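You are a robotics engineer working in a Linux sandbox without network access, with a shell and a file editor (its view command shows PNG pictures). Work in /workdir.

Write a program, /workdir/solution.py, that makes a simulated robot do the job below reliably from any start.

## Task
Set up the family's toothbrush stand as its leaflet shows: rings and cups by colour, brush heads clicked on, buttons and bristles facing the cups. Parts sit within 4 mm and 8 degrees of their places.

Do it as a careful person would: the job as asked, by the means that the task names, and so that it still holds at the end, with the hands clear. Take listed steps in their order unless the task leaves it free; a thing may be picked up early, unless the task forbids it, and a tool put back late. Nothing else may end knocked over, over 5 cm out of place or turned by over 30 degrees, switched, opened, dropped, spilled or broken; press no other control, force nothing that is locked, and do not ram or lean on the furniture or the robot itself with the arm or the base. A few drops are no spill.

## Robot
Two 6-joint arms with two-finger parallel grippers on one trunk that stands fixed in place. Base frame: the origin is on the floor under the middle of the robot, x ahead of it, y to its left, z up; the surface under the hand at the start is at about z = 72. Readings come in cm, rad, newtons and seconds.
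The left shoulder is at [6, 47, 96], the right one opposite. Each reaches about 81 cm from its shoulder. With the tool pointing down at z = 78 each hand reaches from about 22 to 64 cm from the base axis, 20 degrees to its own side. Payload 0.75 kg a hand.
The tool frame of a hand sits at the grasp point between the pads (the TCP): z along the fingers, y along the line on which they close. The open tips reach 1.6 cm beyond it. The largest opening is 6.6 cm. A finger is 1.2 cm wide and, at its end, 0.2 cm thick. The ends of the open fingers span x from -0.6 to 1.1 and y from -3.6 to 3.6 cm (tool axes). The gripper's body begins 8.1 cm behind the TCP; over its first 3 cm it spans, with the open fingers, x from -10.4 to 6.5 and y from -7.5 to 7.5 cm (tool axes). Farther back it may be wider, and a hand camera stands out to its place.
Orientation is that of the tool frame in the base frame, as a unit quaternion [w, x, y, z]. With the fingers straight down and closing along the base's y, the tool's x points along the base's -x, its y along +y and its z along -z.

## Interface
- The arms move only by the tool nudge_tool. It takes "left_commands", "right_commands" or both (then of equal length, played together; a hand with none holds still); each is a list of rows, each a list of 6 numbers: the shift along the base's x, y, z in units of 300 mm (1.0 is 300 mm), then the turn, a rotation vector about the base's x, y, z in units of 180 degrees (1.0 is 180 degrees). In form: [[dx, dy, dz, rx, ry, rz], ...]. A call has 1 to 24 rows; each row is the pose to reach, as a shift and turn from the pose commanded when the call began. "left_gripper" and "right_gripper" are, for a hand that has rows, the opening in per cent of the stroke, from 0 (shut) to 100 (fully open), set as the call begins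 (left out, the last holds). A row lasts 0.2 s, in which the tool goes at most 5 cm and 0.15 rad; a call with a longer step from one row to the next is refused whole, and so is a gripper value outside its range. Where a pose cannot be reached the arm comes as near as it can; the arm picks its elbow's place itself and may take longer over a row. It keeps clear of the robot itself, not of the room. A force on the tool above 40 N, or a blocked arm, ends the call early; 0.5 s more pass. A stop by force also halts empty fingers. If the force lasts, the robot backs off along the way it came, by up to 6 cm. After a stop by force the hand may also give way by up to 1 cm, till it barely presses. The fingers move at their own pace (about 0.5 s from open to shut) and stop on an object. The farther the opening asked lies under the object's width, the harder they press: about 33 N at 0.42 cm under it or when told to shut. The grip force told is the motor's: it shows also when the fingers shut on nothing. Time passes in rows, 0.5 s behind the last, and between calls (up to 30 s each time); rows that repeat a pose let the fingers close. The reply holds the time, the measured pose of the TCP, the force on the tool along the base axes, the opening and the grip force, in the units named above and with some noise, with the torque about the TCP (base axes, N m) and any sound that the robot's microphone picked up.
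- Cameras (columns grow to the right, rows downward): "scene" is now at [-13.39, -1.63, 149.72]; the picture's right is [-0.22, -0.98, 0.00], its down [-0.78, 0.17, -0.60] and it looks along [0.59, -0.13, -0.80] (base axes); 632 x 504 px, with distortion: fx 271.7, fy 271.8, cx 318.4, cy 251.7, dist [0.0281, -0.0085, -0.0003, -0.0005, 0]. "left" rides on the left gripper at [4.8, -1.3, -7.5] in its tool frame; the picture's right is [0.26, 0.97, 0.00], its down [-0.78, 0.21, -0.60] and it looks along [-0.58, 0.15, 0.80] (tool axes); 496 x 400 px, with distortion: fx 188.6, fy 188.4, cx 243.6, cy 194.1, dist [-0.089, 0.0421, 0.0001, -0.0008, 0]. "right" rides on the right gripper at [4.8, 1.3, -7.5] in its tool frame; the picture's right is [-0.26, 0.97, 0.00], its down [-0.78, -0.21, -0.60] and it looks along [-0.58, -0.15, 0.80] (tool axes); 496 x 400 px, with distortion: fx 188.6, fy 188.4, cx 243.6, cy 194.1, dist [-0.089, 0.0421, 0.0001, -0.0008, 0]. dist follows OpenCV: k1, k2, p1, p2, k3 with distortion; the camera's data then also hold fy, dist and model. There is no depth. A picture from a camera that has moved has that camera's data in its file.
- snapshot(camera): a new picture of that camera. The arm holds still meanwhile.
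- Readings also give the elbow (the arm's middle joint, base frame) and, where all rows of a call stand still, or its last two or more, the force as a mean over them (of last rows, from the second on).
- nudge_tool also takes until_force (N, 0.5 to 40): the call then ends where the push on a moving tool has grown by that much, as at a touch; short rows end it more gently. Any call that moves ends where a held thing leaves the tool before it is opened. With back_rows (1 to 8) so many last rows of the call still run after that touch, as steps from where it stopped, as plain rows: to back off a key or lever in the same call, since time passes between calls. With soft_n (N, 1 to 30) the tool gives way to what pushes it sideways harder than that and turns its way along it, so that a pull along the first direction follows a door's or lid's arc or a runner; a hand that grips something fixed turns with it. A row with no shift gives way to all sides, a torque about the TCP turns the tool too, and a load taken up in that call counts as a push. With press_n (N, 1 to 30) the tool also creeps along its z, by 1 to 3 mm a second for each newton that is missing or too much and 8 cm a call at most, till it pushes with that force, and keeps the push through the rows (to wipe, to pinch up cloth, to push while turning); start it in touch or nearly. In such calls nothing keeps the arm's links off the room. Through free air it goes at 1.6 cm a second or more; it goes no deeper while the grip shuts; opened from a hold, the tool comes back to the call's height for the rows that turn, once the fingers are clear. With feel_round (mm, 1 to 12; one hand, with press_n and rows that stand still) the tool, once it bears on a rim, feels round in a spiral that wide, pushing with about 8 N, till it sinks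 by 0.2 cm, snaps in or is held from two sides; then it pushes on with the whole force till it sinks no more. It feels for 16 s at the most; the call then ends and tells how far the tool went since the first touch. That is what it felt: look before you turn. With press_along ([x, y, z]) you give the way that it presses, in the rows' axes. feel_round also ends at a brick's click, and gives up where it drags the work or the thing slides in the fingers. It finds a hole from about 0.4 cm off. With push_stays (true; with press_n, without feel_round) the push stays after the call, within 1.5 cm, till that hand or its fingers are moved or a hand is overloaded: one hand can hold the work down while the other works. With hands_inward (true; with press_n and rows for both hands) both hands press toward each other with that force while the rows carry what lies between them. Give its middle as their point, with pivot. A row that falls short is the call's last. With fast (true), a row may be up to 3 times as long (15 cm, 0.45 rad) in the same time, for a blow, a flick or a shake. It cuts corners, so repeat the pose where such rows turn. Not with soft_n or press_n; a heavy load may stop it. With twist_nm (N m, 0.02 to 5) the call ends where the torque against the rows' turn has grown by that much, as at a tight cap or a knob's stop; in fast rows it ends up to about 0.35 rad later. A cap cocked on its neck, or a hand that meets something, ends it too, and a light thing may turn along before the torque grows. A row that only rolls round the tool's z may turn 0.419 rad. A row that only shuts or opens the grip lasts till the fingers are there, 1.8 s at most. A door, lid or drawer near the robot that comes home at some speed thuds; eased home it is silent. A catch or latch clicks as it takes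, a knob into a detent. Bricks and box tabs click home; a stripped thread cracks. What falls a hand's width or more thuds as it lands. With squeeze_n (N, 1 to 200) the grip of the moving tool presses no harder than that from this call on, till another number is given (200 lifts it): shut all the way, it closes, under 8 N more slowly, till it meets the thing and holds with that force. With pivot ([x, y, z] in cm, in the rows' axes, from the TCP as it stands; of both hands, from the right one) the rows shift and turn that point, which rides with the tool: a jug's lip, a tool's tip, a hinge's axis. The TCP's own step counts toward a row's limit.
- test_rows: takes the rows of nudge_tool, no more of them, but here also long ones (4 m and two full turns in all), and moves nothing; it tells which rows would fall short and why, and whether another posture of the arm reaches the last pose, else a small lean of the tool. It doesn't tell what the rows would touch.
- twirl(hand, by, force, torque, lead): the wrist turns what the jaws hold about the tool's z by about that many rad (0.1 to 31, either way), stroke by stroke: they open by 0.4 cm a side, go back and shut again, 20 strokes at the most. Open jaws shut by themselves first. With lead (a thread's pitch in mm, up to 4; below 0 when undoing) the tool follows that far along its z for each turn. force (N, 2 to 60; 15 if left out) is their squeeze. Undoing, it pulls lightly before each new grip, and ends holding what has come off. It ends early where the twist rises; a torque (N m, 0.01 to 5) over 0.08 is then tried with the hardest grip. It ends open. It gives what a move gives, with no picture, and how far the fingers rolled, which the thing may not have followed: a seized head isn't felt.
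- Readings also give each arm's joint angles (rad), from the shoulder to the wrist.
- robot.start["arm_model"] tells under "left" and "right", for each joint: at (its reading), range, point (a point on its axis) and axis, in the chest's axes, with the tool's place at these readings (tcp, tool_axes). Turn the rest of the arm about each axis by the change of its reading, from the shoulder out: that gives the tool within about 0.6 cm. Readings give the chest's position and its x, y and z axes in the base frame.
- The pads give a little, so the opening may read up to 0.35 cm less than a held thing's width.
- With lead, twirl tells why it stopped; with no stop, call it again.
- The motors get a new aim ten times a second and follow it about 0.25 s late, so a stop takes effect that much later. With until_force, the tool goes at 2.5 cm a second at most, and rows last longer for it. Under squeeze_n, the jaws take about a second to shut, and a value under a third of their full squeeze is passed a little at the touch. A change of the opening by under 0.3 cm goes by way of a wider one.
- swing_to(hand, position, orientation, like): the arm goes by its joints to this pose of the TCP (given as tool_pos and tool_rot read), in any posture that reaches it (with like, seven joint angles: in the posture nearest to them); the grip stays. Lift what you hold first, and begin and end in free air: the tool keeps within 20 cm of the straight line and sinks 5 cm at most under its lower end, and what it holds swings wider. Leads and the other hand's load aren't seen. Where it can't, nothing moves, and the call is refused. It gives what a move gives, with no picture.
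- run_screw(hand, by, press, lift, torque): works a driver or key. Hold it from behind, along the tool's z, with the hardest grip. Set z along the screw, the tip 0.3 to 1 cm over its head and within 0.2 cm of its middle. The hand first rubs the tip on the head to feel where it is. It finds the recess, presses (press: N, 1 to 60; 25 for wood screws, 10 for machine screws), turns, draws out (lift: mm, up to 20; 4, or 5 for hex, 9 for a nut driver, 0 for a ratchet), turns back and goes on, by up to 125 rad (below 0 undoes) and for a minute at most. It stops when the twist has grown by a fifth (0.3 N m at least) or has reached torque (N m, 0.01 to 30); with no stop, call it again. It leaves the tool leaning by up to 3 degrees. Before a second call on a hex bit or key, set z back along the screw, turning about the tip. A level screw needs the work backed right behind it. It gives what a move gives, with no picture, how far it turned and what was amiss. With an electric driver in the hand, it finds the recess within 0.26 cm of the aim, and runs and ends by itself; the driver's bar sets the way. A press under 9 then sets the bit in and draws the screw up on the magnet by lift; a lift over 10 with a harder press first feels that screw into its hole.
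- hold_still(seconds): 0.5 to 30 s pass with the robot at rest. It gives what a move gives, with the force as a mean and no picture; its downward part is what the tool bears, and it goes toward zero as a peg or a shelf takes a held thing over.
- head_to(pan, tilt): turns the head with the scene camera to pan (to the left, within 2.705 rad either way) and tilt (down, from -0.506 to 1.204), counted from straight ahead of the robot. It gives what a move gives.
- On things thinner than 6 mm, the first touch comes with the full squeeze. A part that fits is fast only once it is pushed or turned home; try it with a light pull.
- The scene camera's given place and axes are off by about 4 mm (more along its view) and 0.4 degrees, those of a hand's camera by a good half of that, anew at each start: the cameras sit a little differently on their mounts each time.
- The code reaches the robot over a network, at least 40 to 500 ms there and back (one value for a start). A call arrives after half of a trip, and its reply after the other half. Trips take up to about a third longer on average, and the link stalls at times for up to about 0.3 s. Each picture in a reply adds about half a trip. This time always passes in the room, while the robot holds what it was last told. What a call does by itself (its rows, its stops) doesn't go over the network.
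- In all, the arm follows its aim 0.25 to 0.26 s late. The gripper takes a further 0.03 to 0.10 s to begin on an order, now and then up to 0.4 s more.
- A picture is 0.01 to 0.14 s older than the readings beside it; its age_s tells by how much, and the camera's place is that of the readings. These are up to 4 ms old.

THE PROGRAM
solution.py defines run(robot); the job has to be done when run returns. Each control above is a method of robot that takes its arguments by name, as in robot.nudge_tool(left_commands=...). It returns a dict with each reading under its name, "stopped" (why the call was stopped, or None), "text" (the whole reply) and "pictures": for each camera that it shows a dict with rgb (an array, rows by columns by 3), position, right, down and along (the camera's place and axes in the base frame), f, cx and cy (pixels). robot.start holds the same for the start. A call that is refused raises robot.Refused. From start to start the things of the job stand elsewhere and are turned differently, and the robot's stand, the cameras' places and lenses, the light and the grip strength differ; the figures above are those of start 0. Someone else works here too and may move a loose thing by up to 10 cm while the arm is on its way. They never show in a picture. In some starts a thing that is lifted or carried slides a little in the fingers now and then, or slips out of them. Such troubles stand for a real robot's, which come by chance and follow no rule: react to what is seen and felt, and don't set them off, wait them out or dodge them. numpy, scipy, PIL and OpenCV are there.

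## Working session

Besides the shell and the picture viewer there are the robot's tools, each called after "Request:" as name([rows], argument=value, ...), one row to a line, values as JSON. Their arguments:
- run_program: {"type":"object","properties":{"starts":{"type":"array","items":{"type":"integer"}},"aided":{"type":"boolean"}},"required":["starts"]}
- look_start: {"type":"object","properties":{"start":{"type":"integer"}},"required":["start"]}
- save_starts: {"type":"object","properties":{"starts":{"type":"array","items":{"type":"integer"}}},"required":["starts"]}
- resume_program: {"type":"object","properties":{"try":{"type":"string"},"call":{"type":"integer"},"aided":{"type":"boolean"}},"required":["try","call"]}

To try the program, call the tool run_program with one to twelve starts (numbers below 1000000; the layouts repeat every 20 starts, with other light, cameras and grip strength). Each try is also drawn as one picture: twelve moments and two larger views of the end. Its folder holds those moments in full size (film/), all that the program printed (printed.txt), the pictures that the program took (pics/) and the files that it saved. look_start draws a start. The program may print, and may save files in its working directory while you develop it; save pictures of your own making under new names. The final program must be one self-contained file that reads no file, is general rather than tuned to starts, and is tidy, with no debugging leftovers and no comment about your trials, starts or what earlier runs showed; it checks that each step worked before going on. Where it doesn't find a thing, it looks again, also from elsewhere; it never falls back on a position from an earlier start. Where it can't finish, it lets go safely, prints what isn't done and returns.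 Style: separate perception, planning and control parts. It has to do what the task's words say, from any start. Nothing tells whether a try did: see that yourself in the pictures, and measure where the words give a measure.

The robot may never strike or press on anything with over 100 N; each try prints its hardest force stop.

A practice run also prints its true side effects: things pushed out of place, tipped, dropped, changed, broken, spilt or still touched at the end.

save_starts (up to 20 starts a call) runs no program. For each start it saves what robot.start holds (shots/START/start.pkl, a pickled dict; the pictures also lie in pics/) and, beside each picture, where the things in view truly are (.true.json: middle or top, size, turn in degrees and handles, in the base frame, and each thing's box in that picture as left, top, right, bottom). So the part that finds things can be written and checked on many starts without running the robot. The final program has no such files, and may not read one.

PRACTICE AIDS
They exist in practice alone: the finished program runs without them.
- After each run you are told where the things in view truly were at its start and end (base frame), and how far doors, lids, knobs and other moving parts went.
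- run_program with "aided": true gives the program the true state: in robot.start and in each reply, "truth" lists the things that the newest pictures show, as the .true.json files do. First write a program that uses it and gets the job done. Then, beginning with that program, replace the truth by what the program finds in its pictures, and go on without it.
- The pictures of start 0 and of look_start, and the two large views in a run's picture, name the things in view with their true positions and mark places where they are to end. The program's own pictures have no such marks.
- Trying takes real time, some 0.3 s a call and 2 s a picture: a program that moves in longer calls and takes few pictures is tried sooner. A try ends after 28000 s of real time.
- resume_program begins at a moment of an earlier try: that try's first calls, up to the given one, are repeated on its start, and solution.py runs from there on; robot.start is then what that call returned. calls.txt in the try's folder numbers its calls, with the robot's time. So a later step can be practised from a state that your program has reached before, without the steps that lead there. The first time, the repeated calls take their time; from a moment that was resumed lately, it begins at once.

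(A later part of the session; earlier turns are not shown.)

```bash
cd /workdir; cat src/h_task.py
```

```text
# ======================================================================================
# The job: moving about, looking, handling the parts, and the order of it all
# ======================================================================================

# Hand poses for the left arm (x, y, z, heading, tilt, roll), and the shifts by which one survey differs from the next.
SURVEY = [(58, 15, 98, -90, 40, 180), (63, 24, 100, -55, 45, 180), (47, 19, 98, -60, 45, 180), (41, 24, 100, -40, -15, 45),
          (49, 39, 98, -100, 30, 0), (48, 41, 98, 70, 10, 180), (43, 13, 97, -10, 40, 180), (38, 39, 98, -95, -10, 0),
          (26, 25, 98, 15, 20, 90)]
SURVEY_SHIFTS = [(0, 0, 0), (0, 0, 2), (-3, 3, 3), (2, 5, 2)]
PARKED = (30, 42, 100, -35, 10, 0)
STEPS = [(shape, place) for shape in (HANDLE, RING, HEAD, TUBE, CUP) for place in ((0,) if shape is TUBE else (1, 2, 0, 3))]


class Mover:
    """Takes the arms about, round all that is in the way."""

    def __init__(self, rig, world):
        self.rig, self.world = rig, world

    def visit(self, arm, goals, space=None):
        """Takes an arm to the first of some joint angles to which there is a way; tells whether there was one."""
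        space = space or Space(self.world, arm, self.rig.other(arm))
        for goal in goals:
            route = space.route(goal, arm.opening, arm.part and (arm.part.shape, arm.in_hand))
            if route is not None:
                for waypoints, pace in route:
                    self.rig.travel({arm: waypoints}, pace)
                return True
        return False

    def go(self, arm, goal):
        if not np.isfinite(goal).all() or not self.visit(arm, [goal]):
            raise Trouble(f"no way was found for the {arm.side} arm")

    def go_to(self, arm, tool):
        self.go(arm, arm.chain.solve(tool))

    def go_over(self, arm, tool):
        self.go(arm, Space(self.world, arm).over(arm.chain.solve(tool)))

    def parked(self, arm):
        return np.abs(arm.joints - arm.stance(*PARKED)).max() < 0.08

    def park(self, *arms):
        for arm in arms:
            if not self.parked(arm):
                self.go(arm, arm.stance(*PARKED))


class Scout:
    """Takes the pictures that keep what is known of the table true."""

    def __init__(self, rig, world, mover):
        self.rig, self.world, self.mover, self.arms = rig, world, mover, rig.arms
        self.shifts = itertools.chain(SURVEY_SHIFTS[:1], itertools.cycle(SURVEY_SHIFTS[1:]))

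    def look(self, arm=None):
        view = self.rig.look(arm)
        view.screens = [screen for other in self.arms if other is not arm for screen in other.screens(near=bool(arm))]
        return view

    def open_up(self, arm):
        if arm.opening < STROKE - 0.3:
            self.rig.grip(arm, STROKE)

    def survey(self):
        """Views of the whole table, from other places than the last time; the head's comes last."""
        views, shift = [self.look(arm) for arm in self.arms], np.r_[next(self.shifts), 0, 0, 0]
        for stance in SURVEY:
            self.rig.travel({arm: [arm.stance(*stance + shift)] for arm in self.arms})
            views += [self.look(arm) for arm in self.arms]
        self.rig.travel({arm: [arm.stance(*PARKED)] for arm in self.arms})
        return views + [self.look(arm) for arm in self.arms] + [self.look()]

    def get_bearings(self):
        """Calibrates the cameras and finds the stand and the parts."""
        views = self.survey()
        calibration = Calibration([arm.eye for arm in self.arms] + [self.rig.head])
        for view in views:
            calibration.add(view)
        calibration.solve()
        for view in views:
            view.screens = []
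        balance_colours(views)
        find_stand(self.world, views)
        self.take_stock(views)
        self.world.pins = np.array([p.pose[:3, 3] for p in self.world.known() if p.shape is HEAD]).reshape(-1, 3)

    def search(self):
        """Looks over the whole table again."""
        self.mover.park(*self.arms)
        for arm in self.arms:
            self.open_up(arm)
        self.take_stock(self.survey())

    def take_stock(self, views):
        find_parts(self.world, views)
        self.miss(views[-1:])
        dump(self, "survey")  #DBG

    def miss(self, views):
        """The loose parts that don't show where they were.  Unless one is then found elsewhere, it is just faint."""
        parts = gone(self.world, [part for part in self.world.known() if not part.seated and not part.faint], views)
        for part in parts:
            part.faint = True
        return parts

    def glance(self, arm):
        """Makes sure that no loose part has left its spot; gives the arm's view."""
        view = self.look(arm)
        for part in self.miss([view, self.look()]):
            raise Doubt(f"the {part} isn't seen where it was")
        return view

    def watch(self, arm, goal):
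        """Brings the other arm's camera to the place of the part that this arm holds; gives the arms that see it."""
        other = self.rig.other(arm)
        space, options = plan_watch(self.world, arm, other, goal)
        if not self.mover.visit(other, [q for _, q in options], space):
            return [arm]
        self.open_up(other)
        return [arm, other]

    def inspect(self, parts, front):
        """Close views of parts whose fronts have this bearing."""
        views = []
        for side in (-1, 1):
            options = [(cost + 1.5 * self.mover.parked(arm), arm, q) for arm in self.arms
                       for cost, q in plan_front_view(self.world, arm, parts, front, side)]
            for _, arm, q in sorted(options, key=lambda option: option[0]):
                self.mover.park(self.rig.other(arm))
                if self.mover.visit(arm, [q]):
                    self.open_up(arm)
                    views.append(self.look(arm))
                    break
        return views

    def study(self, part):
        """Finds finely how a standing part is turned."""
        views = self.inspect([part], yaw_of(part.pose)) if lean_of(part.pose) < 0.2 else []
        fit = locate(self.world, part, part.pose, views)
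        part.studied = fit.support > 0.33 and fit.mark > 0.5
        print("   study %.2f mark %.2f views %d" % (fit.support, fit.mark, len(views)), (fit.pose - part.pose)[:3, 3].round(2), "yaw %.1f -> %.1f" % tuple(np.degrees([yaw_of(part.pose), yaw_of(fit.pose)])), DEBUG["t"], len(DEBUG["recorder"].log))  #DBG
        if part.studied:
            part.pose = fit.pose
        elif gone(self.world, [part], views):
            raise Doubt(f"the {part} isn't seen where it was")

    def check(self, part, views=()):
        """Finds out whether a part sits in its place, and how it and those stacked with it are turned."""
        world = self.world
        stack = world.stack(part)
        fronts = [] if part.shape is CUP and len(views) > 1 else self.inspect(stack, yaw_of(world.goal(part)))
        for i, each in enumerate(stack if fronts or views else ()):
            fit, goal = locate_seated(world, each, fronts + list(views)), world.goal(each)
            print("   seat", each, "%.2f mark %.2f n %d fronts %d" % (fit.support, fit.mark, fit.count, len(fronts)), "aside %.2f above %.2f lean %.1f turn %.1f" % tuple(misfit(each.shape, fit.pose, goal) * np.array([1, 1, 57.3, 57.3])), DEBUG["t"], len(DEBUG["recorder"].log))  #DBG
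            trusted = each.seated or each.clicked
            if each.shape.mark and fronts and fit.mark < 0.3 and not trusted:
                fit.pose = fit.pose @ upright((0, 0, 0), rad(120) - misfit(each.shape, fit.pose, goal).turned)
            seen = fit.support > 0.3 or trusted and (fit.support > 0.2 or fit.count < 30)
            slack = 1 if not trusted else 2 if each.shape is CUP else 3
            each.seated = seen and sits(each.shape, fit.pose, goal, slack)
            upheld = each.seated and (each.clicked or each.shape is not HEAD)
            each.pose = upright(goal[:3, 3], yaw_of(fit.pose)) if upheld else fit.pose
            if not each.seated:
                for rider in stack[i:]:
                    rider.seated = False
                if not seen:
                    raise Doubt(f"the {each} isn't seen in its place")
                return


class Worker:
    """Picks parts up, and puts them down or in their places."""

    # Where a part is aimed at, time after time, when it doesn't go into its place.
    AIMS = 0.12 * np.array([(0, 0, 0), (0, 0, 0), (1, 0, 0), (0, 1, 0), (-1, 0, 0), (0, -1, 0)])

    def __init__(self, rig, world, mover, scout):
        self.rig, self.world, self.mover, self.scout = rig, world, mover, scout

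    def approach(self, arm, part, access):
        """Brings the open hand before a part, and makes sure of where that is."""
        ready = shifted(part.pose @ access.grasp, access.away)
        self.mover.park(self.rig.other(arm))
        self.mover.go_over(arm, ready)
        self.rig.grip(arm, access.opening)
        self.scout.glance(arm)
        self.mover.go_to(arm, ready)
        fit = locate(self.world, part, part.pose, [self.scout.glance(arm)], 0.25, front=False)
        miss = misfit(part.shape, fit.pose, part.pose)
        print("   seen %.2f n %d" % (fit.support, fit.count), (fit.pose - part.pose)[:3, 3].round(2), "lean %.1f" % np.degrees(miss.lean), DEBUG["t"], len(DEBUG["recorder"].log))  #DBG
        if fit.support < 0.33 or miss.lean > 0.25 and part.shape is not RING:
            raise Doubt(f"the {part} isn't where it was")
        part.pose = fit.pose
        if miss.aside > 0.5 or miss.lean > 0.25:
            raise Trouble(f"the {part} has moved")

    def take(self, arm, part, access):
        """Closes the fingers on a part where it rests."""
        rig = self.rig
        self.approach(arm, part, access)
        tool = shifted(part.pose @ access.grasp, -UP * 0.15 * (part.shape is RING))
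        rig.straight(arm, shifted(tool, access.away * 0.25))
        rig.straight(arm, tool, 0.5, free=False)
        if np.linalg.norm(difference(tool, arm.tool)[:3]) > 0.2:
            rig.straight(arm, tool, 0.5, free=False)
        in_hand = inverse(arm.tool) @ part.pose
        in_hand[1, 3] = inverse(access.grasp)[1, 3]
        print("   at grasp", (difference(tool, arm.tool)[:3] * 10).round(1))  #DBG
        rig.grip(arm, 0, GRIPS[part.shape].squeeze)
        print("   gripped", arm.opening, round(width_at(part.shape, access.grasp), 2), (difference(tool, arm.tool)[:3] * 10).round(1), len(DEBUG["recorder"].log))  #DBG
        if not -0.6 < arm.opening - width_at(part.shape, access.grasp) < 0.35:
            self.release(arm, access)
            raise Doubt(f"the {part} wasn't gripped")
        arm.part, arm.in_hand = part, in_hand

    def release(self, arm, access):
        arm.part = None
        self.rig.grip(arm, access.opening)
        self.rig.straight(arm, shifted(arm.tool, access.away))

    def check_hold(self, arm, views=None):
        """Makes sure that the part is still in the hand, and finds how it lies there; tells whether it was seen."""
        part = arm.part
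        if arm.opening < 0.25:
            raise Doubt(f"the {part} slipped out of the fingers")
        fit = locate_held(self.world, part, arm.tool, views or [self.scout.look(arm)])
        change = difference(inverse(arm.tool) @ fit.pose, arm.in_hand)  #DBG
        print("   held %.2f n %d spread %.2f" % (fit.support, fit.count, fit.spread), change[:3].round(2), np.degrees(change[3:]).round(1), arm.opening)  #DBG
        if fit.support > 0.33:
            part.pose, arm.in_hand = fit.pose, inverse(arm.tool) @ fit.pose
        return fit.support > 0.33

    def set_down(self, plan):
        """Puts the held part on the tray."""
        arm, part = plan.arm, plan.part
        self.mover.go_to(arm, shifted(tool_for(arm, plan.goal, plan.goal @ plan.place.grasp), UP * 2.5))
        self.check_hold(arm)
        tool = tool_for(arm, plan.goal, arm.tool)
        self.rig.straight(arm, shifted(tool, UP * 0.5), 0.5)
        self.rig.straight(arm, shifted(tool, -UP * 0.25), 0.3, free=False)
        pose = tool @ arm.in_hand
        self.release(arm, plan.place)
        fit = locate(self.world, part, pose, [self.scout.look(arm)], front=False)
        print("   staged %.2f" % fit.support, (fit.pose - pose)[:3, 3].round(2), DEBUG["t"], len(DEBUG["recorder"].log))  #DBG
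        part.pose = fit.pose
        if fit.support < 0.38:
            raise Doubt(f"the {part} isn't seen where it was put")

    def align(self, arm, watchers, hover):
        """Holds the part straight over its place, as the cameras see both; gives that place."""
        part = arm.part
        for _ in range(4):
            views = [self.scout.look(watcher) for watcher in watchers]
            for view in views[1:]:
                view.doubt = 0.25
            goal, views = locate_goal(self.world, part, views)
            seen = self.check_hold(arm, views)
            miss = misfit(part.shape, part.pose, shifted(goal, hover))
            print("   hover aside %.2f above %.2f lean %.1f turn %.1f" % tuple(miss * np.array([1, 1, 57.3, 57.3])), DEBUG["t"], len(DEBUG["recorder"].log))  #DBG
            if seen and (np.abs(miss) < [0.3, 0.4, 0.035, 0.035]).all():
                break
            self.rig.straight(arm, shifted(tool_for(arm, goal, arm.tool), hover), 0.5)
        if not seen:
            raise Trouble(f"the {part} isn't seen in the hand")
        return goal

    def insert(self, arm, goal):
        """Lowers the held part into or onto its place; tells whether it got there."""
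        part, rig = arm.part, self.rig
        depth = GRIPS[part.shape].depth

        def left():
            return part.pose[2, 3] - goal[2, 3]

        if part.shape is RING:
            depth, tool = NECK_TOP - SHOULDER, tool_for(arm, goal, arm.tool)
            rig.straight(arm, shifted(tool, UP * (depth + 0.4)), 0.4)
            rig.straight(arm, shifted(tool, UP * (depth - 0.7)), 0.3, free=False)
        else:
            rig.glide(arm, arm.in_hand[:3, 3], goal[:3, 3] + UP * (depth + 0.05))
        if left() > depth - 0.33:
            rig.shift(arm, [-UP * 0.2, -UP * 0.4])
            print("   again", ((part.pose - goal)[:3, 3] * 10).round(1), arm.force)  #DBG
        if left() > depth - 0.33:
            return False
        rig.straight(arm, shifted(arm.tool, -UP * (left() + 0.3)), 0.3, free=False)
        print("   down", ((part.pose - goal)[:3, 3] * 10).round(1), arm.force, DEBUG["t"], len(DEBUG["recorder"].log))  #DBG
        return left() < 0.45

    def click(self, arm):
        self.rig.press(arm, arm.in_hand[:3, 3], (4, 8, 12, 15, 18, 22))

    def place(self, plan):
        """Puts the held part in its place."""
        arm, part, rig = plan.arm, plan.part, self.rig
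        hover = UP * GRIPS[part.shape].depth + (0.7 * UP if part.shape is RING else -1.2 * arm.slant(plan.goal[:3, 3]))
        tool = shifted(tool_for(arm, plan.goal, plan.goal @ plan.place.grasp), hover)
        self.mover.go_to(arm, shifted(tool, UP * 1.2))
        self.check_hold(arm)
        rig.straight(arm, shifted(tool_for(arm, plan.goal, tool), hover), 0.5)
        watchers = self.scout.watch(arm, plan.goal)
        for aim in self.AIMS:
            goal = self.align(arm, watchers, hover)
            if self.insert(arm, shifted(goal, aim)):
                if part.studied:
                    self.click(arm)
                self.release(arm, plan.place)
                return self.scout.check(part, [self.scout.look(watcher) for watcher in watchers])
            rig.straight(arm, shifted(arm.tool, UP * (goal[2, 3] + hover[2] - part.pose[2, 3])), 0.5, free=False)
            rig.straight(arm, shifted(tool_for(arm, goal, arm.tool), hover), 0.5)
        raise Trouble(f"the {part} doesn't go into its place")

    def put(self, plan):
        (self.place if plan.final else self.set_down)(plan)

    def transfer(self, plan):
        self.take(plan.arm, plan.part, plan.pick)
        self.rig.straight(plan.arm, shifted(plan.arm.tool, UP * LIFT), 0.6)
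        self.check_hold(plan.arm)
        self.put(plan)

    def carry_on(self, arm, goal, final):
        """Plans anew for a part that is still in the hand."""
        self.mover.park(self.rig.other(arm))
        self.check_hold(arm)
        plan = Planner(self.world, [arm], arm.part).onward(goal, final)
        if not plan:
            raise Trouble(f"there is no room to put the {arm.part} down")
        self.put(plan)

    def let_go(self, arm):
        """Lowers a part that can't be put anywhere else to what is under it."""
        cloud = arm.part.cloud
        try:
            self.rig.straight(arm, shifted(arm.tool, -UP * (cloud[:, 2] - self.world.ground(cloud)).min()), 0.4, free=False)
        finally:
            self.release(arm, Access(0, None, UP * LIFT, min(arm.opening + 1.5, STROKE)))
        raise Doubt("a part had to be let go")

    def adjust(self, part):
        """Turns a seated part in its place, and clicks a head on."""
        turn = -misfit(part.shape, part.pose, self.world.goal(part)).turned
        plan = Planner(self.world, self.rig.arms, part).direct(part.pose @ upright((0, 0, 0), turn))
        if not plan:
            raise Trouble(f"the {part} can't be gripped in its place")
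        print("adjust", part, part.place, plan.arm.side, "%.1f by %.1f" % (plan.cost, np.degrees(turn)), angles(part.pose @ plan.pick.grasp), DEBUG["t"], len(DEBUG["recorder"].log))  #DBG
        arm = plan.arm
        self.take(arm, part, plan.pick)
        try:
            if abs(turn) > rad(1):
                self.rig.turn(arm, part.pose[:3, 3], turn)
            if part.shape is HEAD and not part.clicked:
                self.click(arm)
        finally:
            self.release(arm, plan.place)
        self.scout.check(part)


class Job:
    """Works through the leaflet's steps, and takes up again what goes wrong."""

    MOVES = 10

    def __init__(self, robot):
        self.rig, self.world = Rig(robot), World()
        self.mover = Mover(self.rig, self.world)
        self.scout = Scout(self.rig, self.world, self.mover)
        self.worker = Worker(self.rig, self.world, self.mover, self.scout)
        self.mishaps, self.unsure, self.moves = (Trouble, robot.Refused), False, Counter()

    def attempt(self, action, *arguments):
        """Tells whether an action went well.  If not, notes what has to be looked for again."""
        try:
            action(*arguments)
            return True
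        except self.mishaps as mishap:
            print(f"Setback: {mishap}.")
            setback(self)  #DBG
            self.unsure |= isinstance(mishap, Doubt)
        for arm in self.rig.arms:
            if arm.part:
                self.rig.grip(arm, 0, GRIPS[arm.part.shape].squeeze)
                if arm.opening < 0.25:
                    arm.part.pose, arm.part, self.unsure = None, None, True
        return False

    def done(self, shape, place):
        part = self.world.seated(shape, place)
        if not part or shape is HEAD and not part.clicked:
            return False
        return abs(misfit(shape, part.pose, self.world.goal(part)).turned) < rad(5)

    def advance(self, shape, place):
        """Makes one move toward having a step done."""
        world = self.world
        if self.unsure or not (world.seated(shape, place) or candidates(world, shape, place)):
            self.scout.search()
            self.unsure = False
        if world.seated(shape, place):
            return self.worker.adjust(world.seated(shape, place))
        parts = candidates(world, shape, place)
        if not parts:
            self.moves[shape, place] += 2
            raise Trouble(f"a {shape.kind} isn't found")
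        goal = world.goal(parts[0], place)
        if parts[0].place == place and sits(shape, parts[0].pose, goal, 1.5):
            self.scout.check(parts[0])
        if not parts[0].seated:
            plan = plan_step(world, self.rig.arms, parts, goal)
            if plan and plan.final and shape is HEAD:
                self.scout.study(plan.part)
                plan = plan_step(world, self.rig.arms, [plan.part], goal)
            self.carry(plan, parts, place, goal)

    def carry(self, plan, parts, place, goal):
        """Carries out a transfer, and sees to it that the hand is empty afterwards."""
        if not plan:
            raise Doubt(f"no grasp is found for the {parts[0]}")
        print(plan.part, place, plan.arm.side, "final" if plan.final else "staged", "%.1f" % plan.cost, angles(plan.part.pose @ plan.pick.grasp), angles(plan.goal @ plan.place.grasp), DEBUG["t"], len(DEBUG["recorder"].log))  #DBG
        if plan.part in parts:
            self.world.assign(plan.part, place)
        self.attempt(self.worker.transfer, plan)
        for final in (plan.final, False, False):
            if plan.arm.part:
                self.attempt(self.worker.carry_on, plan.arm, goal, final)
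        if plan.arm.part:
            self.worker.let_go(plan.arm)

    def work(self, steps):
        """Keeps at the first of the steps that is open and hasn't used up its moves."""
        while todo := [s for s in steps if self.world.has_place(*s) and not self.done(*s) and self.moves[s] < self.MOVES]:
            self.moves[todo[0]] += 1
            self.attempt(self.advance, *todo[0])
            dump(self, "step")  #DBG

    def recheck(self, parts):
        for part in parts:
            if part.seated:
                self.attempt(self.scout.check, part)

    def look_back(self):
        """Looks closely at any part that, from afar, seems to have left its place."""
        self.mover.park(*self.rig.arms)
        self.recheck(gone(self.world, self.world.known(), [self.scout.look()]))

    def do(self):
        """Gives the steps that aren't done."""
        if not any(self.attempt(self.scout.get_bearings) for _ in SURVEY_SHIFTS):
            return STEPS
        self.unsure = len(self.world.known()) < len(self.world.parts)
        self.work([step for step in STEPS if step[0] is not CUP])
        self.recheck([part for part in self.world.parts if part.shape is HEAD])
        self.work(STEPS)
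        self.attempt(self.look_back)
        self.work(STEPS)
        for arm in self.rig.arms:
            self.attempt(self.mover.park, arm)
        dump(self, "end")  #DBG
        return [step for step in STEPS if not self.done(*step)]


def run(robot):
    undone = Job(robot).do()
    for shape, place in undone:
        print(f"Not done: the {shape.kind}" + ("." if shape is TUBE else f" of the {COLOURS[place]} place."))
    if not undone:
        print("The stand is set up.")
```

```bash
cd /workdir; cat src/f_plan.py
```

```text
# ======================================================================================
# Planning
# ======================================================================================

# heights: where on its axis a part is held, best first.  bites: how far along the fingers that point lies.
# spare: how much wider than the part the fingers open.  depth: how far it goes into or onto its place.
Grip = namedtuple("Grip", "heights bites spare squeeze depth symmetry")
GRIPS = {HANDLE: Grip((6.0, 4.5, 10.2), (0.3, 0.9), 2.4, 200, 1.7, 360),
         RING: Grip((0.9, 0.5), (1.1,), 1.8, 200, 2.65, 10),
         HEAD: Grip((1.6, 2.6), (0.5, 1.15), 2.4, 200, 0.9, 360),
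         TUBE: Grip((4.5, 3.4), (0.3, 0.9), 2.6, 18, 1.7, 180),
         CUP: Grip((6.3, 4.5), (0.3,), 1.2, 18, 0.6, 10)}
LIFT, OPEN = 3.4, 1.2
# The robot's platform, with the berth that the arms give it: the height of its top, and balls along its front edge.
PLATFORM_TOP = 83.0
PLATFORM_EDGE = np.array([(16.5, y, z, 3.3) for y in range(-36, 37, 2) for z in (80, 77)])
Misfit = namedtuple("Misfit", "aside above lean turned")
Access = namedtuple("Access", "cost grasp away opening")
Transfer = namedtuple("Transfer", "cost arm part goal pick place final")


def misfit(shape, pose, goal):
    """How far a part is from a goal: aside, above, leaning, and turned as far as its symmetry lets that show."""
    offset, period = pose[:3, 3] - goal[:3, 3], rad(GRIPS[shape].symmetry)
    turned = (yaw_of(inverse(goal) @ pose) + period / 2) % period - period / 2 if period > 1 else 0.0
    return Misfit(np.linalg.norm(offset[:2]), offset[2], np.arccos(np.clip(pose[:3, 2] @ goal[:3, 2], -1, 1)), turned)


def sits(shape, pose, goal, slack=1.0):
    """Whether a part is in its place and wants a small turn at the most."""
    limits = np.array([0.35, 0.6 if shape is HEAD else 0.35, rad(12 if shape in (RING, HEAD) else 5), rad(45)])
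    return (np.abs(misfit(shape, pose, goal)) < slack * limits).all()


def tool_for(arm, goal, near):
    """The tool pose that has the held part at the goal, turned as near to the tool pose near as symmetry allows."""
    now = near @ arm.in_hand
    yaw = yaw_of(inverse(goal) @ now) - misfit(arm.part.shape, now, goal).turned
    return goal @ upright((0, 0, 0), yaw) @ inverse(arm.in_hand)


def width_at(shape, grasp):
    """How wide a part is between the fingers of a grasp."""
    depth, width, _ = shape.section_at(apply(grasp, (0.3, 0, 0.6))[2])
    return 2 * np.hypot(depth * grasp[0, 1], width * grasp[1, 1])


@cache
def grasps_of(shape):
    """Tool poses in a part's frame, what each costs, and its kind: grasps that the part's symmetry makes alike."""
    grip, poses, costs, kinds = GRIPS[shape], [], [], {}
    options = itertools.product(enumerate(grip.heights), enumerate(grip.bites), (0, 15, 25, 35, 42, 50, 58, 66, 75, 90, 105, 120),
                                (0, 180), range(0, 360, 10))
    for (high, height), (deep, bite), tilt, roll, heading in options:
        poses.append(make_pose(UP * height, hand_turn(rad(heading), rad(tilt), rad(roll))) @ make_pose((-0.3, 0, -bite)))
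        costs.append(high + 1.5 * deep + ((tilt - 38) / 22) ** 2 + roll / 90)
        kinds.setdefault((height, bite, tilt, roll, heading % grip.symmetry), []).append(len(poses) - 1)
    return np.array(poses), np.array(costs), np.array(list(kinds.values()))


def grasps_like(shape, grasp):
    """One grasp and those that the part's symmetry makes alike, in the same form."""
    poses = np.array([upright((0, 0, 0), rad(yaw)) @ grasp for yaw in range(0, 360, GRIPS[shape].symmetry)])
    return poses, np.zeros(len(poses)), np.arange(len(poses))[None]


def arm_balls(chain, q):
    _, points, _ = chain.frames(q)
    centres = np.vstack([np.linspace(chain.shoulder, points[2], 6), np.linspace(points[2], points[4], 8)[1:]])
    return np.c_[centres, np.full(len(centres), 4.0)]


class Space:
    """What one arm has to keep clear of, as balls."""

    def __init__(self, world, arm, other=None, without=()):
        self.world, self.arm, self.chain = world, arm, arm.chain
        points = np.vstack([part.cloud for part in world.known(arm.part, *without)] + [world.clutter])
        self.balls = np.vstack([np.c_[points, np.full(len(points), 0.45)], PLATFORM_EDGE])
        if other:
            self.avoid(np.vstack([Hand(other.tool, other.opening).balls(), arm_balls(other.chain, other.joints)]))

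    def avoid(self, balls):
        self.balls = np.vstack([self.balls, balls + [0, 0, 0, 1.5]])

    def apart_from(self, pose, shape):
        """The same space without the top of the handle that a ring or a head at this pose sits on."""
        space = copy.copy(self)
        if shape in (RING, HEAD):
            space.balls = self.balls[np.linalg.norm((self.balls[:, :3] - pose[:3, 3]) / [1.6, 1.6, 3.2], axis=1) > 1]
        return space

    def headroom(self, hand):
        """The room under the hand; the fingertips may come much nearer to the ground than the rest."""
        below = np.where(hand.corners[:, 0] < PLATFORM_EDGE[0, 0], PLATFORM_TOP, self.world.ground(hand.corners, 0.3))
        above = hand.corners[:, 2] - below
        return np.where(apply(hand.back, hand.corners)[:, 2] > 0, 6 * above - 0.3, above - 0.3).min()

    def gap(self, q, opening, load=None, target=None):
        """The room round the arm, up to 2 cm.  load: a shape and its pose in the hand.  target: points between the fingers."""
        hand = Hand(self.chain.forward(q), opening)
        gaps = [2.0, self.headroom(hand)]
        local = apply(hand.back, self.balls[:, :3])
        near = (np.abs(local - [-3, 0, -7.2]) - [9.5, 7.5, 8.8]).max(axis=1) < self.balls[:, 3] + 2
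        if near.any():
            gaps.append((hand.distance(self.balls[near, :3]) - self.balls[near, 3]).min())
        if target is not None:
            gaps.append((hand.distance(target).min() - 0.15) * 4)
        if load and min(gaps) > 0:
            shape, pose = load[0], hand.tool @ load[1]
            near = np.linalg.norm(self.balls[:, :3] - apply(pose, shape.middle), axis=1) < shape.extent + self.balls[:, 3] + 2
            if near.any():
                gaps.append((shape.distance(apply(inverse(pose), self.balls[near, :3])) - self.balls[near, 3]).min())
            cloud = apply(pose, shape.cloud)
            gaps.append((cloud[:, 2] - self.world.ground(cloud, 1.0)).min() - 0.3)
        links = arm_balls(self.chain, q)[6:]
        high = self.balls[self.balls[:, 2] + self.balls[:, 3] > links[:, 2].min() - 6]
        if len(high) and min(gaps) > 0:
            gaps.append((cdist(links[:, :3], high[:, :3]) - links[:, 3:] - high[:, 3]).min())
        return min(gaps)

    def line_gap(self, tool, shift, opening, target=None):
        """The least room on a straight way from a tool pose."""
        least = 2.0
        for share in np.linspace(1, 0, int(np.linalg.norm(shift) / 1.2) + 2)[:-1]:
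            q = self.chain.solve(shifted(tool, shift * share))
            least = min(least, self.gap(q, opening, target=target) if self.chain.strain(q) < np.inf else -1)
            if least < 0:
                break
        return least

    def access(self, shape, pose, grasp):
        """How the hand gets to a grasp on a part at pose, or away from it; None if it can't."""
        tool, target, width = pose @ grasp, apply(pose, shape.cloud), width_at(shape, grasp)
        if Hand(tool, width).distance(target).min() < -0.22:
            return None
        q, best = self.chain.solve(tool), None
        opening = min(STROKE, width + GRIPS[shape].spare)
        if self.gap(q, width + 1.0) > self.gap(q, opening) + 0.15 < 0.9:
            opening = min(opening, width + 1.0)
        room = self.gap(q, opening, target=target)
        if room > 0:
            room = min(room, self.line_gap(tool, UP * LIFT, width))
        back = -tool[:3, 2]
        for extra, way in ((0, back), (0.2, UP), (0.3, unit(back * [1, 1, 0] + UP * 0.3))) if room > 0 else ():
            away = way * (3.5 + 1.1 * shape.radius)
            least = min(room, self.line_gap(tool, away, opening, target))
            if least > 0 and self.gap(self.chain.solve(shifted(tool, away)), opening, target=target) > 0.5:
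                cost = extra + 3 * max(1 - least, 0) ** 2
                best = best if best and best.cost <= cost else Access(cost, grasp, away, opening)
                if least == room:
                    break
        return best

    def raised(self, q, level):
        """The joint angles with the tool lifted to a level, and drawn in as far as that needs."""
        tool = self.chain.forward(q)
        inward = unit((self.chain.shoulder - tool[:3, 3]) * [1, 1, 0])
        tries = self.chain.solve(np.array([shifted(tool, UP * max(level - tool[2, 3], 0) + inward * d) for d in range(0, 16, 2)]))
        good = tries[self.chain.strain(tries) < np.inf]
        return good[0] if len(good) else q

    def over(self, q):
        """The joint angles with the tool in the open above all that may stand loose on the table."""
        lifted = (self.raised(q, self.world.stand[2, 3] + level) for level in (15, 19, 23))
        return next((high for high in lifted if self.gap(high, STROKE) > OPEN), q)

    def way_out(self, q, opening, load):
        """Joint angles from q along the roomiest straight line into the open; None if there is none."""
        tool, gap = self.chain.forward(q), self.gap(q, opening, load)
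        if gap >= OPEN:
            return [q]
        best, merit = None, min(gap, 0.1) - 0.4
        ways = unit(np.array([way for way in itertools.product((0, -1, 1), repeat=3) if any(way)]))
        for way in np.vstack([UP, ways @ tool[:3, :3].T, ways]):
            path, least = [q], np.inf
            for reach in np.arange(0.7, 14, 0.7):
                path.append(self.chain.solve(shifted(tool, way * reach)))
                if not np.abs(path[-1] - path[-2]).max() < 0.2:
                    break
                gap = self.gap(path[-1], opening, load)
                least = min(least, gap - 0.04 * reach)
                if least <= merit:
                    break
                if gap >= OPEN:
                    best, merit = path, least
                    break
        return best

    def route(self, goal, opening, load=None):
        """The way to the goal as stretches of joint waypoints, each with its pace; None if none is found."""
        chain = self.chain
        outward, inward = (self.way_out(q, opening, load) for q in (self.arm.joints, goal))
        if not outward or not inward or self.gap(goal, opening, load) < -0.3:
            return None
        start, end = outward[-1], inward[-1]
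        levels = min(chain.forward(q)[2, 3] for q in (start, end)) + np.array([3, 6, 9, 12, 15, 19, 24])

        @cache
        def clear(a, b, room):
            count = int((np.abs(np.subtract(a, b)) * [60, 60, 45, 20, 22, 12]).sum() / 1.5) + 2
            return all(self.gap(q, opening, load) > room for q in np.random.default_rng(0).permutation(np.linspace(a, b, count)))

        def ways():
            yield OPEN - 0.2, []
            for room, level in itertools.product((OPEN - 0.2, 0.6), levels):
                yield room, [self.raised(start, level), self.raised(end, level)]
            chance = np.random.default_rng(1)
            for _ in range(300):
                first, last = (self.raised(q + chance.normal(size=6) * chance.choice([0, 0.1]), chance.choice(levels)) for q in (start, end))
                middle = self.raised((first + last) / 2 + chance.normal(size=6) * 0.2, chance.choice(levels))
                if max(chain.strain(q) for q in (first, middle, last)) < np.inf:
                    yield 0.6, [first, middle, last]

        for room, way in ways():
            legs = list(itertools.pairwise(tuple(q) for q in [start] + way + [end]))
            if all(clear(a, b, room) for a, b in legs):
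                legs = [([np.array(b)], 1.8 if load else 2.4) for a, b in legs if np.abs(np.subtract(a, b)).max() > 1e-3]
                return [leg for leg in [(outward[1:], 1.0)] + legs + [(inward[-2::-1], 1.0)] if leg[0]]
        return None


class Site:
    """The grasps that one arm has on a part at one pose, worked out as they are asked for."""

    def __init__(self, space, shape, pose, grasps):
        self.space, self.shape, self.pose, self.known = space.apart_from(pose, shape), shape, pose, {}
        self.grasps, costs, self.kinds = grasps
        tools, chain = pose @ self.grasps, space.chain
        strain = np.maximum(*(chain.strain(chain.solve(shifted(tools, UP * z))) for z in (0, LIFT + 1.5)))
        slant = np.abs(tools[:, 2, 1])
        self.costs = np.where((slant < 0.4) & (tools[:, 2, 2] < -0.05), strain + costs / 2 + 30 * slant ** 2, np.inf)
        self.bounds = self.costs[self.kinds].min(axis=1)

    def best(self, kind):
            best = None
            for i in sorted(self.kinds[kind], key=lambda i: self.costs[i]):
                if self.costs[i] >= (best.cost - 0.1 if best else np.inf):
                    break
                access = self.space.access(self.shape, self.pose, self.grasps[i])
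                if access and (not best or access.cost + self.costs[i] < best.cost):
                    best = access._replace(cost=access.cost + self.costs[i])
            self.known[kind] = best
        return self.known[kind]


class Planner:
    """Plans how to take one part nearer to its place."""

    def __init__(self, world, arms, part, without=()):
        self.world, self.part, self.shape = world, part, part.shape
        self.spaces = [Space(world, arm, without=[part, *without]) for arm in arms]
        self.here = self.sites(part.pose)

    def sites(self, pose):
        return [Site(space, self.shape, pose, grasps_of(self.shape)) for space in self.spaces]

    def link(self, starts, ends, final=False):
        """The cheapest transfer by one arm between two poses, or None."""
        best = None
        options = [(bound, i, kind) for i in range(len(starts))
                   for kind, bound in enumerate(starts[i].bounds + ends[i].bounds) if bound < np.inf]
        for bound, i, kind in sorted(options):
            if best and bound > best.cost - 0.2:
                break
            pick = starts[i].best(kind)
            place = pick and ends[i].best(kind)
            if place and (not best or pick.cost + place.cost < best.cost):
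                best = Transfer(pick.cost + place.cost, starts[i].space.arm, self.part, ends[i].pose, pick, place, final)
        return best

    def spots(self, toward, room, count=10):
        """Free places on the tray, roomy ones on the way to a point first."""
        world, half = self.world, self.world.tray_size
        grid = apply(world.tray, [(x, y, 0) for x in np.arange(-half[0], half[0]) for y in np.arange(-half[1], half[1])])
        grid = grid[(world.inside_tray(grid) > room + 0.8) & ~world.on_stand(grid, room + 1.5)]
        free = cdist(grid[:, :2], np.vstack([self.spaces[0].balls[:, :3], world.pins])[:, :2]).min(axis=1) - room
        cost = 0.1 * np.linalg.norm(grid - toward, axis=1) + 0.04 * np.linalg.norm(grid - self.part.middle, axis=1) - np.minimum(free, 4.5)
        cost[free < 1.0] = np.inf
        for _ in range(count):
            if len(cost) and cost.min() < np.inf:
                spot = grid[cost.argmin()]
                cost[np.linalg.norm(grid - spot, axis=1) < 4] = np.inf
                yield spot

    def standing(self, goal):
        """Poses in which the part may be stood on the tray, turned as nearly as at its goal as can be."""
        spots = list(self.spots(goal[:3, 3], self.shape.radius))
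        for yaw in sorted(range(-180, 180, 40), key=abs) if GRIPS[self.shape].symmetry > 10 else [0]:
            for spot in spots[:10 if abs(yaw) < 30 else 4]:
                yield upright(spot, yaw_of(goal) + rad(yaw))

    def lying(self, goal):
        """Poses in which the part may be laid on the tray, as it lies now but turned about the vertical."""
        for spot in self.spots(goal[:3, 3], self.shape.extent, 4):
            for yaw in (45, -45, 90, -90, 135, -135, 180, 0):
                yield shifted(resting(self.shape, rotation(UP * rad(yaw)) @ self.part.pose[:3, :3]), spot)

    def direct(self, goal):
        return self.link(self.here, self.sites(goal), final=True)

    def staged(self, goal):
        """A transfer to a pose on the tray from which the goal is easier to reach."""
        there, best, fallback, found = self.sites(goal), None, None, 0
        for pose in self.standing(goal):
            sites = self.sites(pose)
            first = self.link(self.here, sites)
            second = first and self.link(sites, there)
            fallback = fallback or first
            if second:
                found += 1
                best = min(best or first._replace(cost=np.inf), first._replace(cost=first.cost + second.cost), key=lambda t: t.cost)
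                if found == 3:
                    break
        return best or fallback and fallback._replace(cost=fallback.cost + 30)

    def relaid(self, goal):
        """A transfer that lays a lying part so that it can be stood up next."""
        for pose in self.lying(goal):
            sites = self.sites(pose)
            first = self.link(self.here, sites)
            if first and any(self.link(sites, self.sites(up)) for up in itertools.islice(self.standing(goal), 3)):
                return first._replace(cost=first.cost + 40)
        return None

    def roundabout(self, goal):
        return self.staged(goal) or (self.relaid(goal) if lean_of(self.part.pose) > 1 else None)

    def aside(self, goal, point):
        """A transfer to a pose on the tray that is well away from a point."""
        poses = (pose for pose in self.standing(shifted(goal, 2 * (self.world.tray[:3, 3] - point)))
                 if np.linalg.norm(pose[:2, 3] - point[:2]) > 12)
        return next(filter(None, (self.link(self.here, self.sites(pose)) for pose in poses)), None)

    def onward(self, goal, final):
        """Where the first arm can put the part as it now holds it: at the goal, or else anywhere on the tray."""
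        space = self.spaces[0]
        grasps = grasps_like(self.shape, inverse(space.arm.in_hand))
        for pose in itertools.chain([goal] * final, self.standing(goal), self.lying(goal) if self.shape is not RING else ()):
            place = Site(space, self.shape, pose, grasps).best(0)
            if place:
                return Transfer(place.cost, space.arm, self.part, pose, None, place, pose is goal)
        return None


def candidates(world, shape, place):
    """The parts that may go to a place, the fittest first: of like parts, those further left go further left."""
    loose = sorted((p for p in world.known() if p.shape is shape and not p.seated and (p.colour == "pale" or p.place == place)),
                   key=lambda p: -p.middle[1])
    rank = sum(not world.seated(shape, i) for i in range(place))
    return sorted(loose, key=lambda p: -1 if p.place == place else abs(loose.index(p) - rank))


def plan_step(world, arms, parts, goal):
    """The next move toward having one of the parts, the fittest first, at the goal; None if there is none."""
    planners, plans = [], []
    for rank, part in enumerate(parts):
        planners.append(Planner(world, arms, part))
        plan = planners[-1].direct(goal)
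        plans += [plan._replace(cost=plan.cost + 2 * rank)] if plan else []
        if any(plan.cost < 2 * rank + 4 for plan in plans):
            break
    if all(plan.cost > 9 for plan in plans):
        plans += filter(None, [planners[0].roundabout(goal)])
    return min(plans, key=lambda plan: plan.cost) if plans else plan_clearing(world, arms, parts[0], goal)


def plan_clearing(world, arms, part, goal):
    """A move that takes aside a loose part that keeps the hands from this one or from its goal."""
    ends = np.array([part.middle, goal[:3, 3]])
    for other in sorted(world.known(part), key=lambda p: cdist([p.middle], ends).min()):
        if not other.seated and cdist([other.middle], ends).min() < 14:
            planner = Planner(world, arms, part, [other])
            plan = (planner.direct(goal) or planner.roundabout(goal)) and Planner(world, arms, other).aside(goal, part.middle)
            if plan:
                return plan
    return None


def plan_views(space, focus, bearings, points, screens, distances):
    """Joint angles from which an arm's camera sees the points, best first.  bearings: pairs of azimuth and cost."""
    seat, options = space.arm.eye.seat, []
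    for (azimuth, cost), distance, elevation in itertools.product(bearings, distances, (15, 27, 40)):
        eye = focus + distance * (rotation(UP * azimuth) @ [np.cos(rad(elevation)), 0, np.sin(rad(elevation))])
        axes = hand_turn(azimuth + np.pi, rad(76 - elevation))
        options.append((cost + distance / 6 + ((elevation - 25) / 20) ** 2, make_pose(eye - axes @ seat[:3, 3], axes), eye))
    joints = space.chain.solve(np.array([tool for _, tool, _ in options]))
    costs = space.chain.strain(joints) / 3 + [cost for cost, _, _ in options]
    good = []
    for i in np.argsort(costs)[:np.isfinite(costs).sum()]:
        if len(good) < 15 and space.gap(joints[i], STROKE) > OPEN:
            hidden = np.any([screen.hides(points, options[i][2]) for screen in screens], axis=0)
            good.append((costs[i] + 6 * hidden.mean(), i))
    return [(cost, joints[i]) for cost, i in sorted(good)[:3]]


def plan_watch(world, arm, other, goal):
    """The other arm's space, and where its camera sees from the side how the part that this arm holds meets its place."""
    part, space = arm.part, Space(world, other, arm)
    space.avoid(np.c_[part.cloud, np.zeros(len(part.cloud))][::8])
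    space.avoid(Hand(tool_for(arm, goal, arm.tool), STROKE).balls())
    focus = goal[:3, 3] + UP * GRIPS[part.shape].depth
    toward = apply(arm.tool, arm.eye.seat[:3, 3]) - focus
    bearings = [(np.arctan2(toward[1], toward[0]) + turn, 4 * (1 - abs(np.sin(turn)))) for turn in rad(np.arange(-150, 151, 15))]
    points = np.vstack([circle(focus + UP * z, part.shape.radius, 8)[0] for z in (0.1, 1.2)])
    screens = [Hand(arm.tool, arm.opening)] + world.known(part, world.bearer(part))
    return space, plan_views(space, focus, bearings, points, screens, (14, 17, 21, 26, 33))


def plan_front_view(world, arm, parts, front, side):
    """Where an arm's camera sees parts whose fronts have this bearing, from a little to one side."""
    points = np.array([apply(part.pose, (part.shape.mark or part.shape).middle) for part in parts])
    bearings = [(front + side * rad(12 + off), (off / 10) ** 2) for off in (0, -8, 8, 16, -16, 24, -24)]
    distances = np.array([14, 17, 21, 26]) + 0.2 * np.ptp(points[:, 2])
    return plan_views(Space(world, arm), points.mean(axis=0), bearings, points, world.known(*parts), distances)
```

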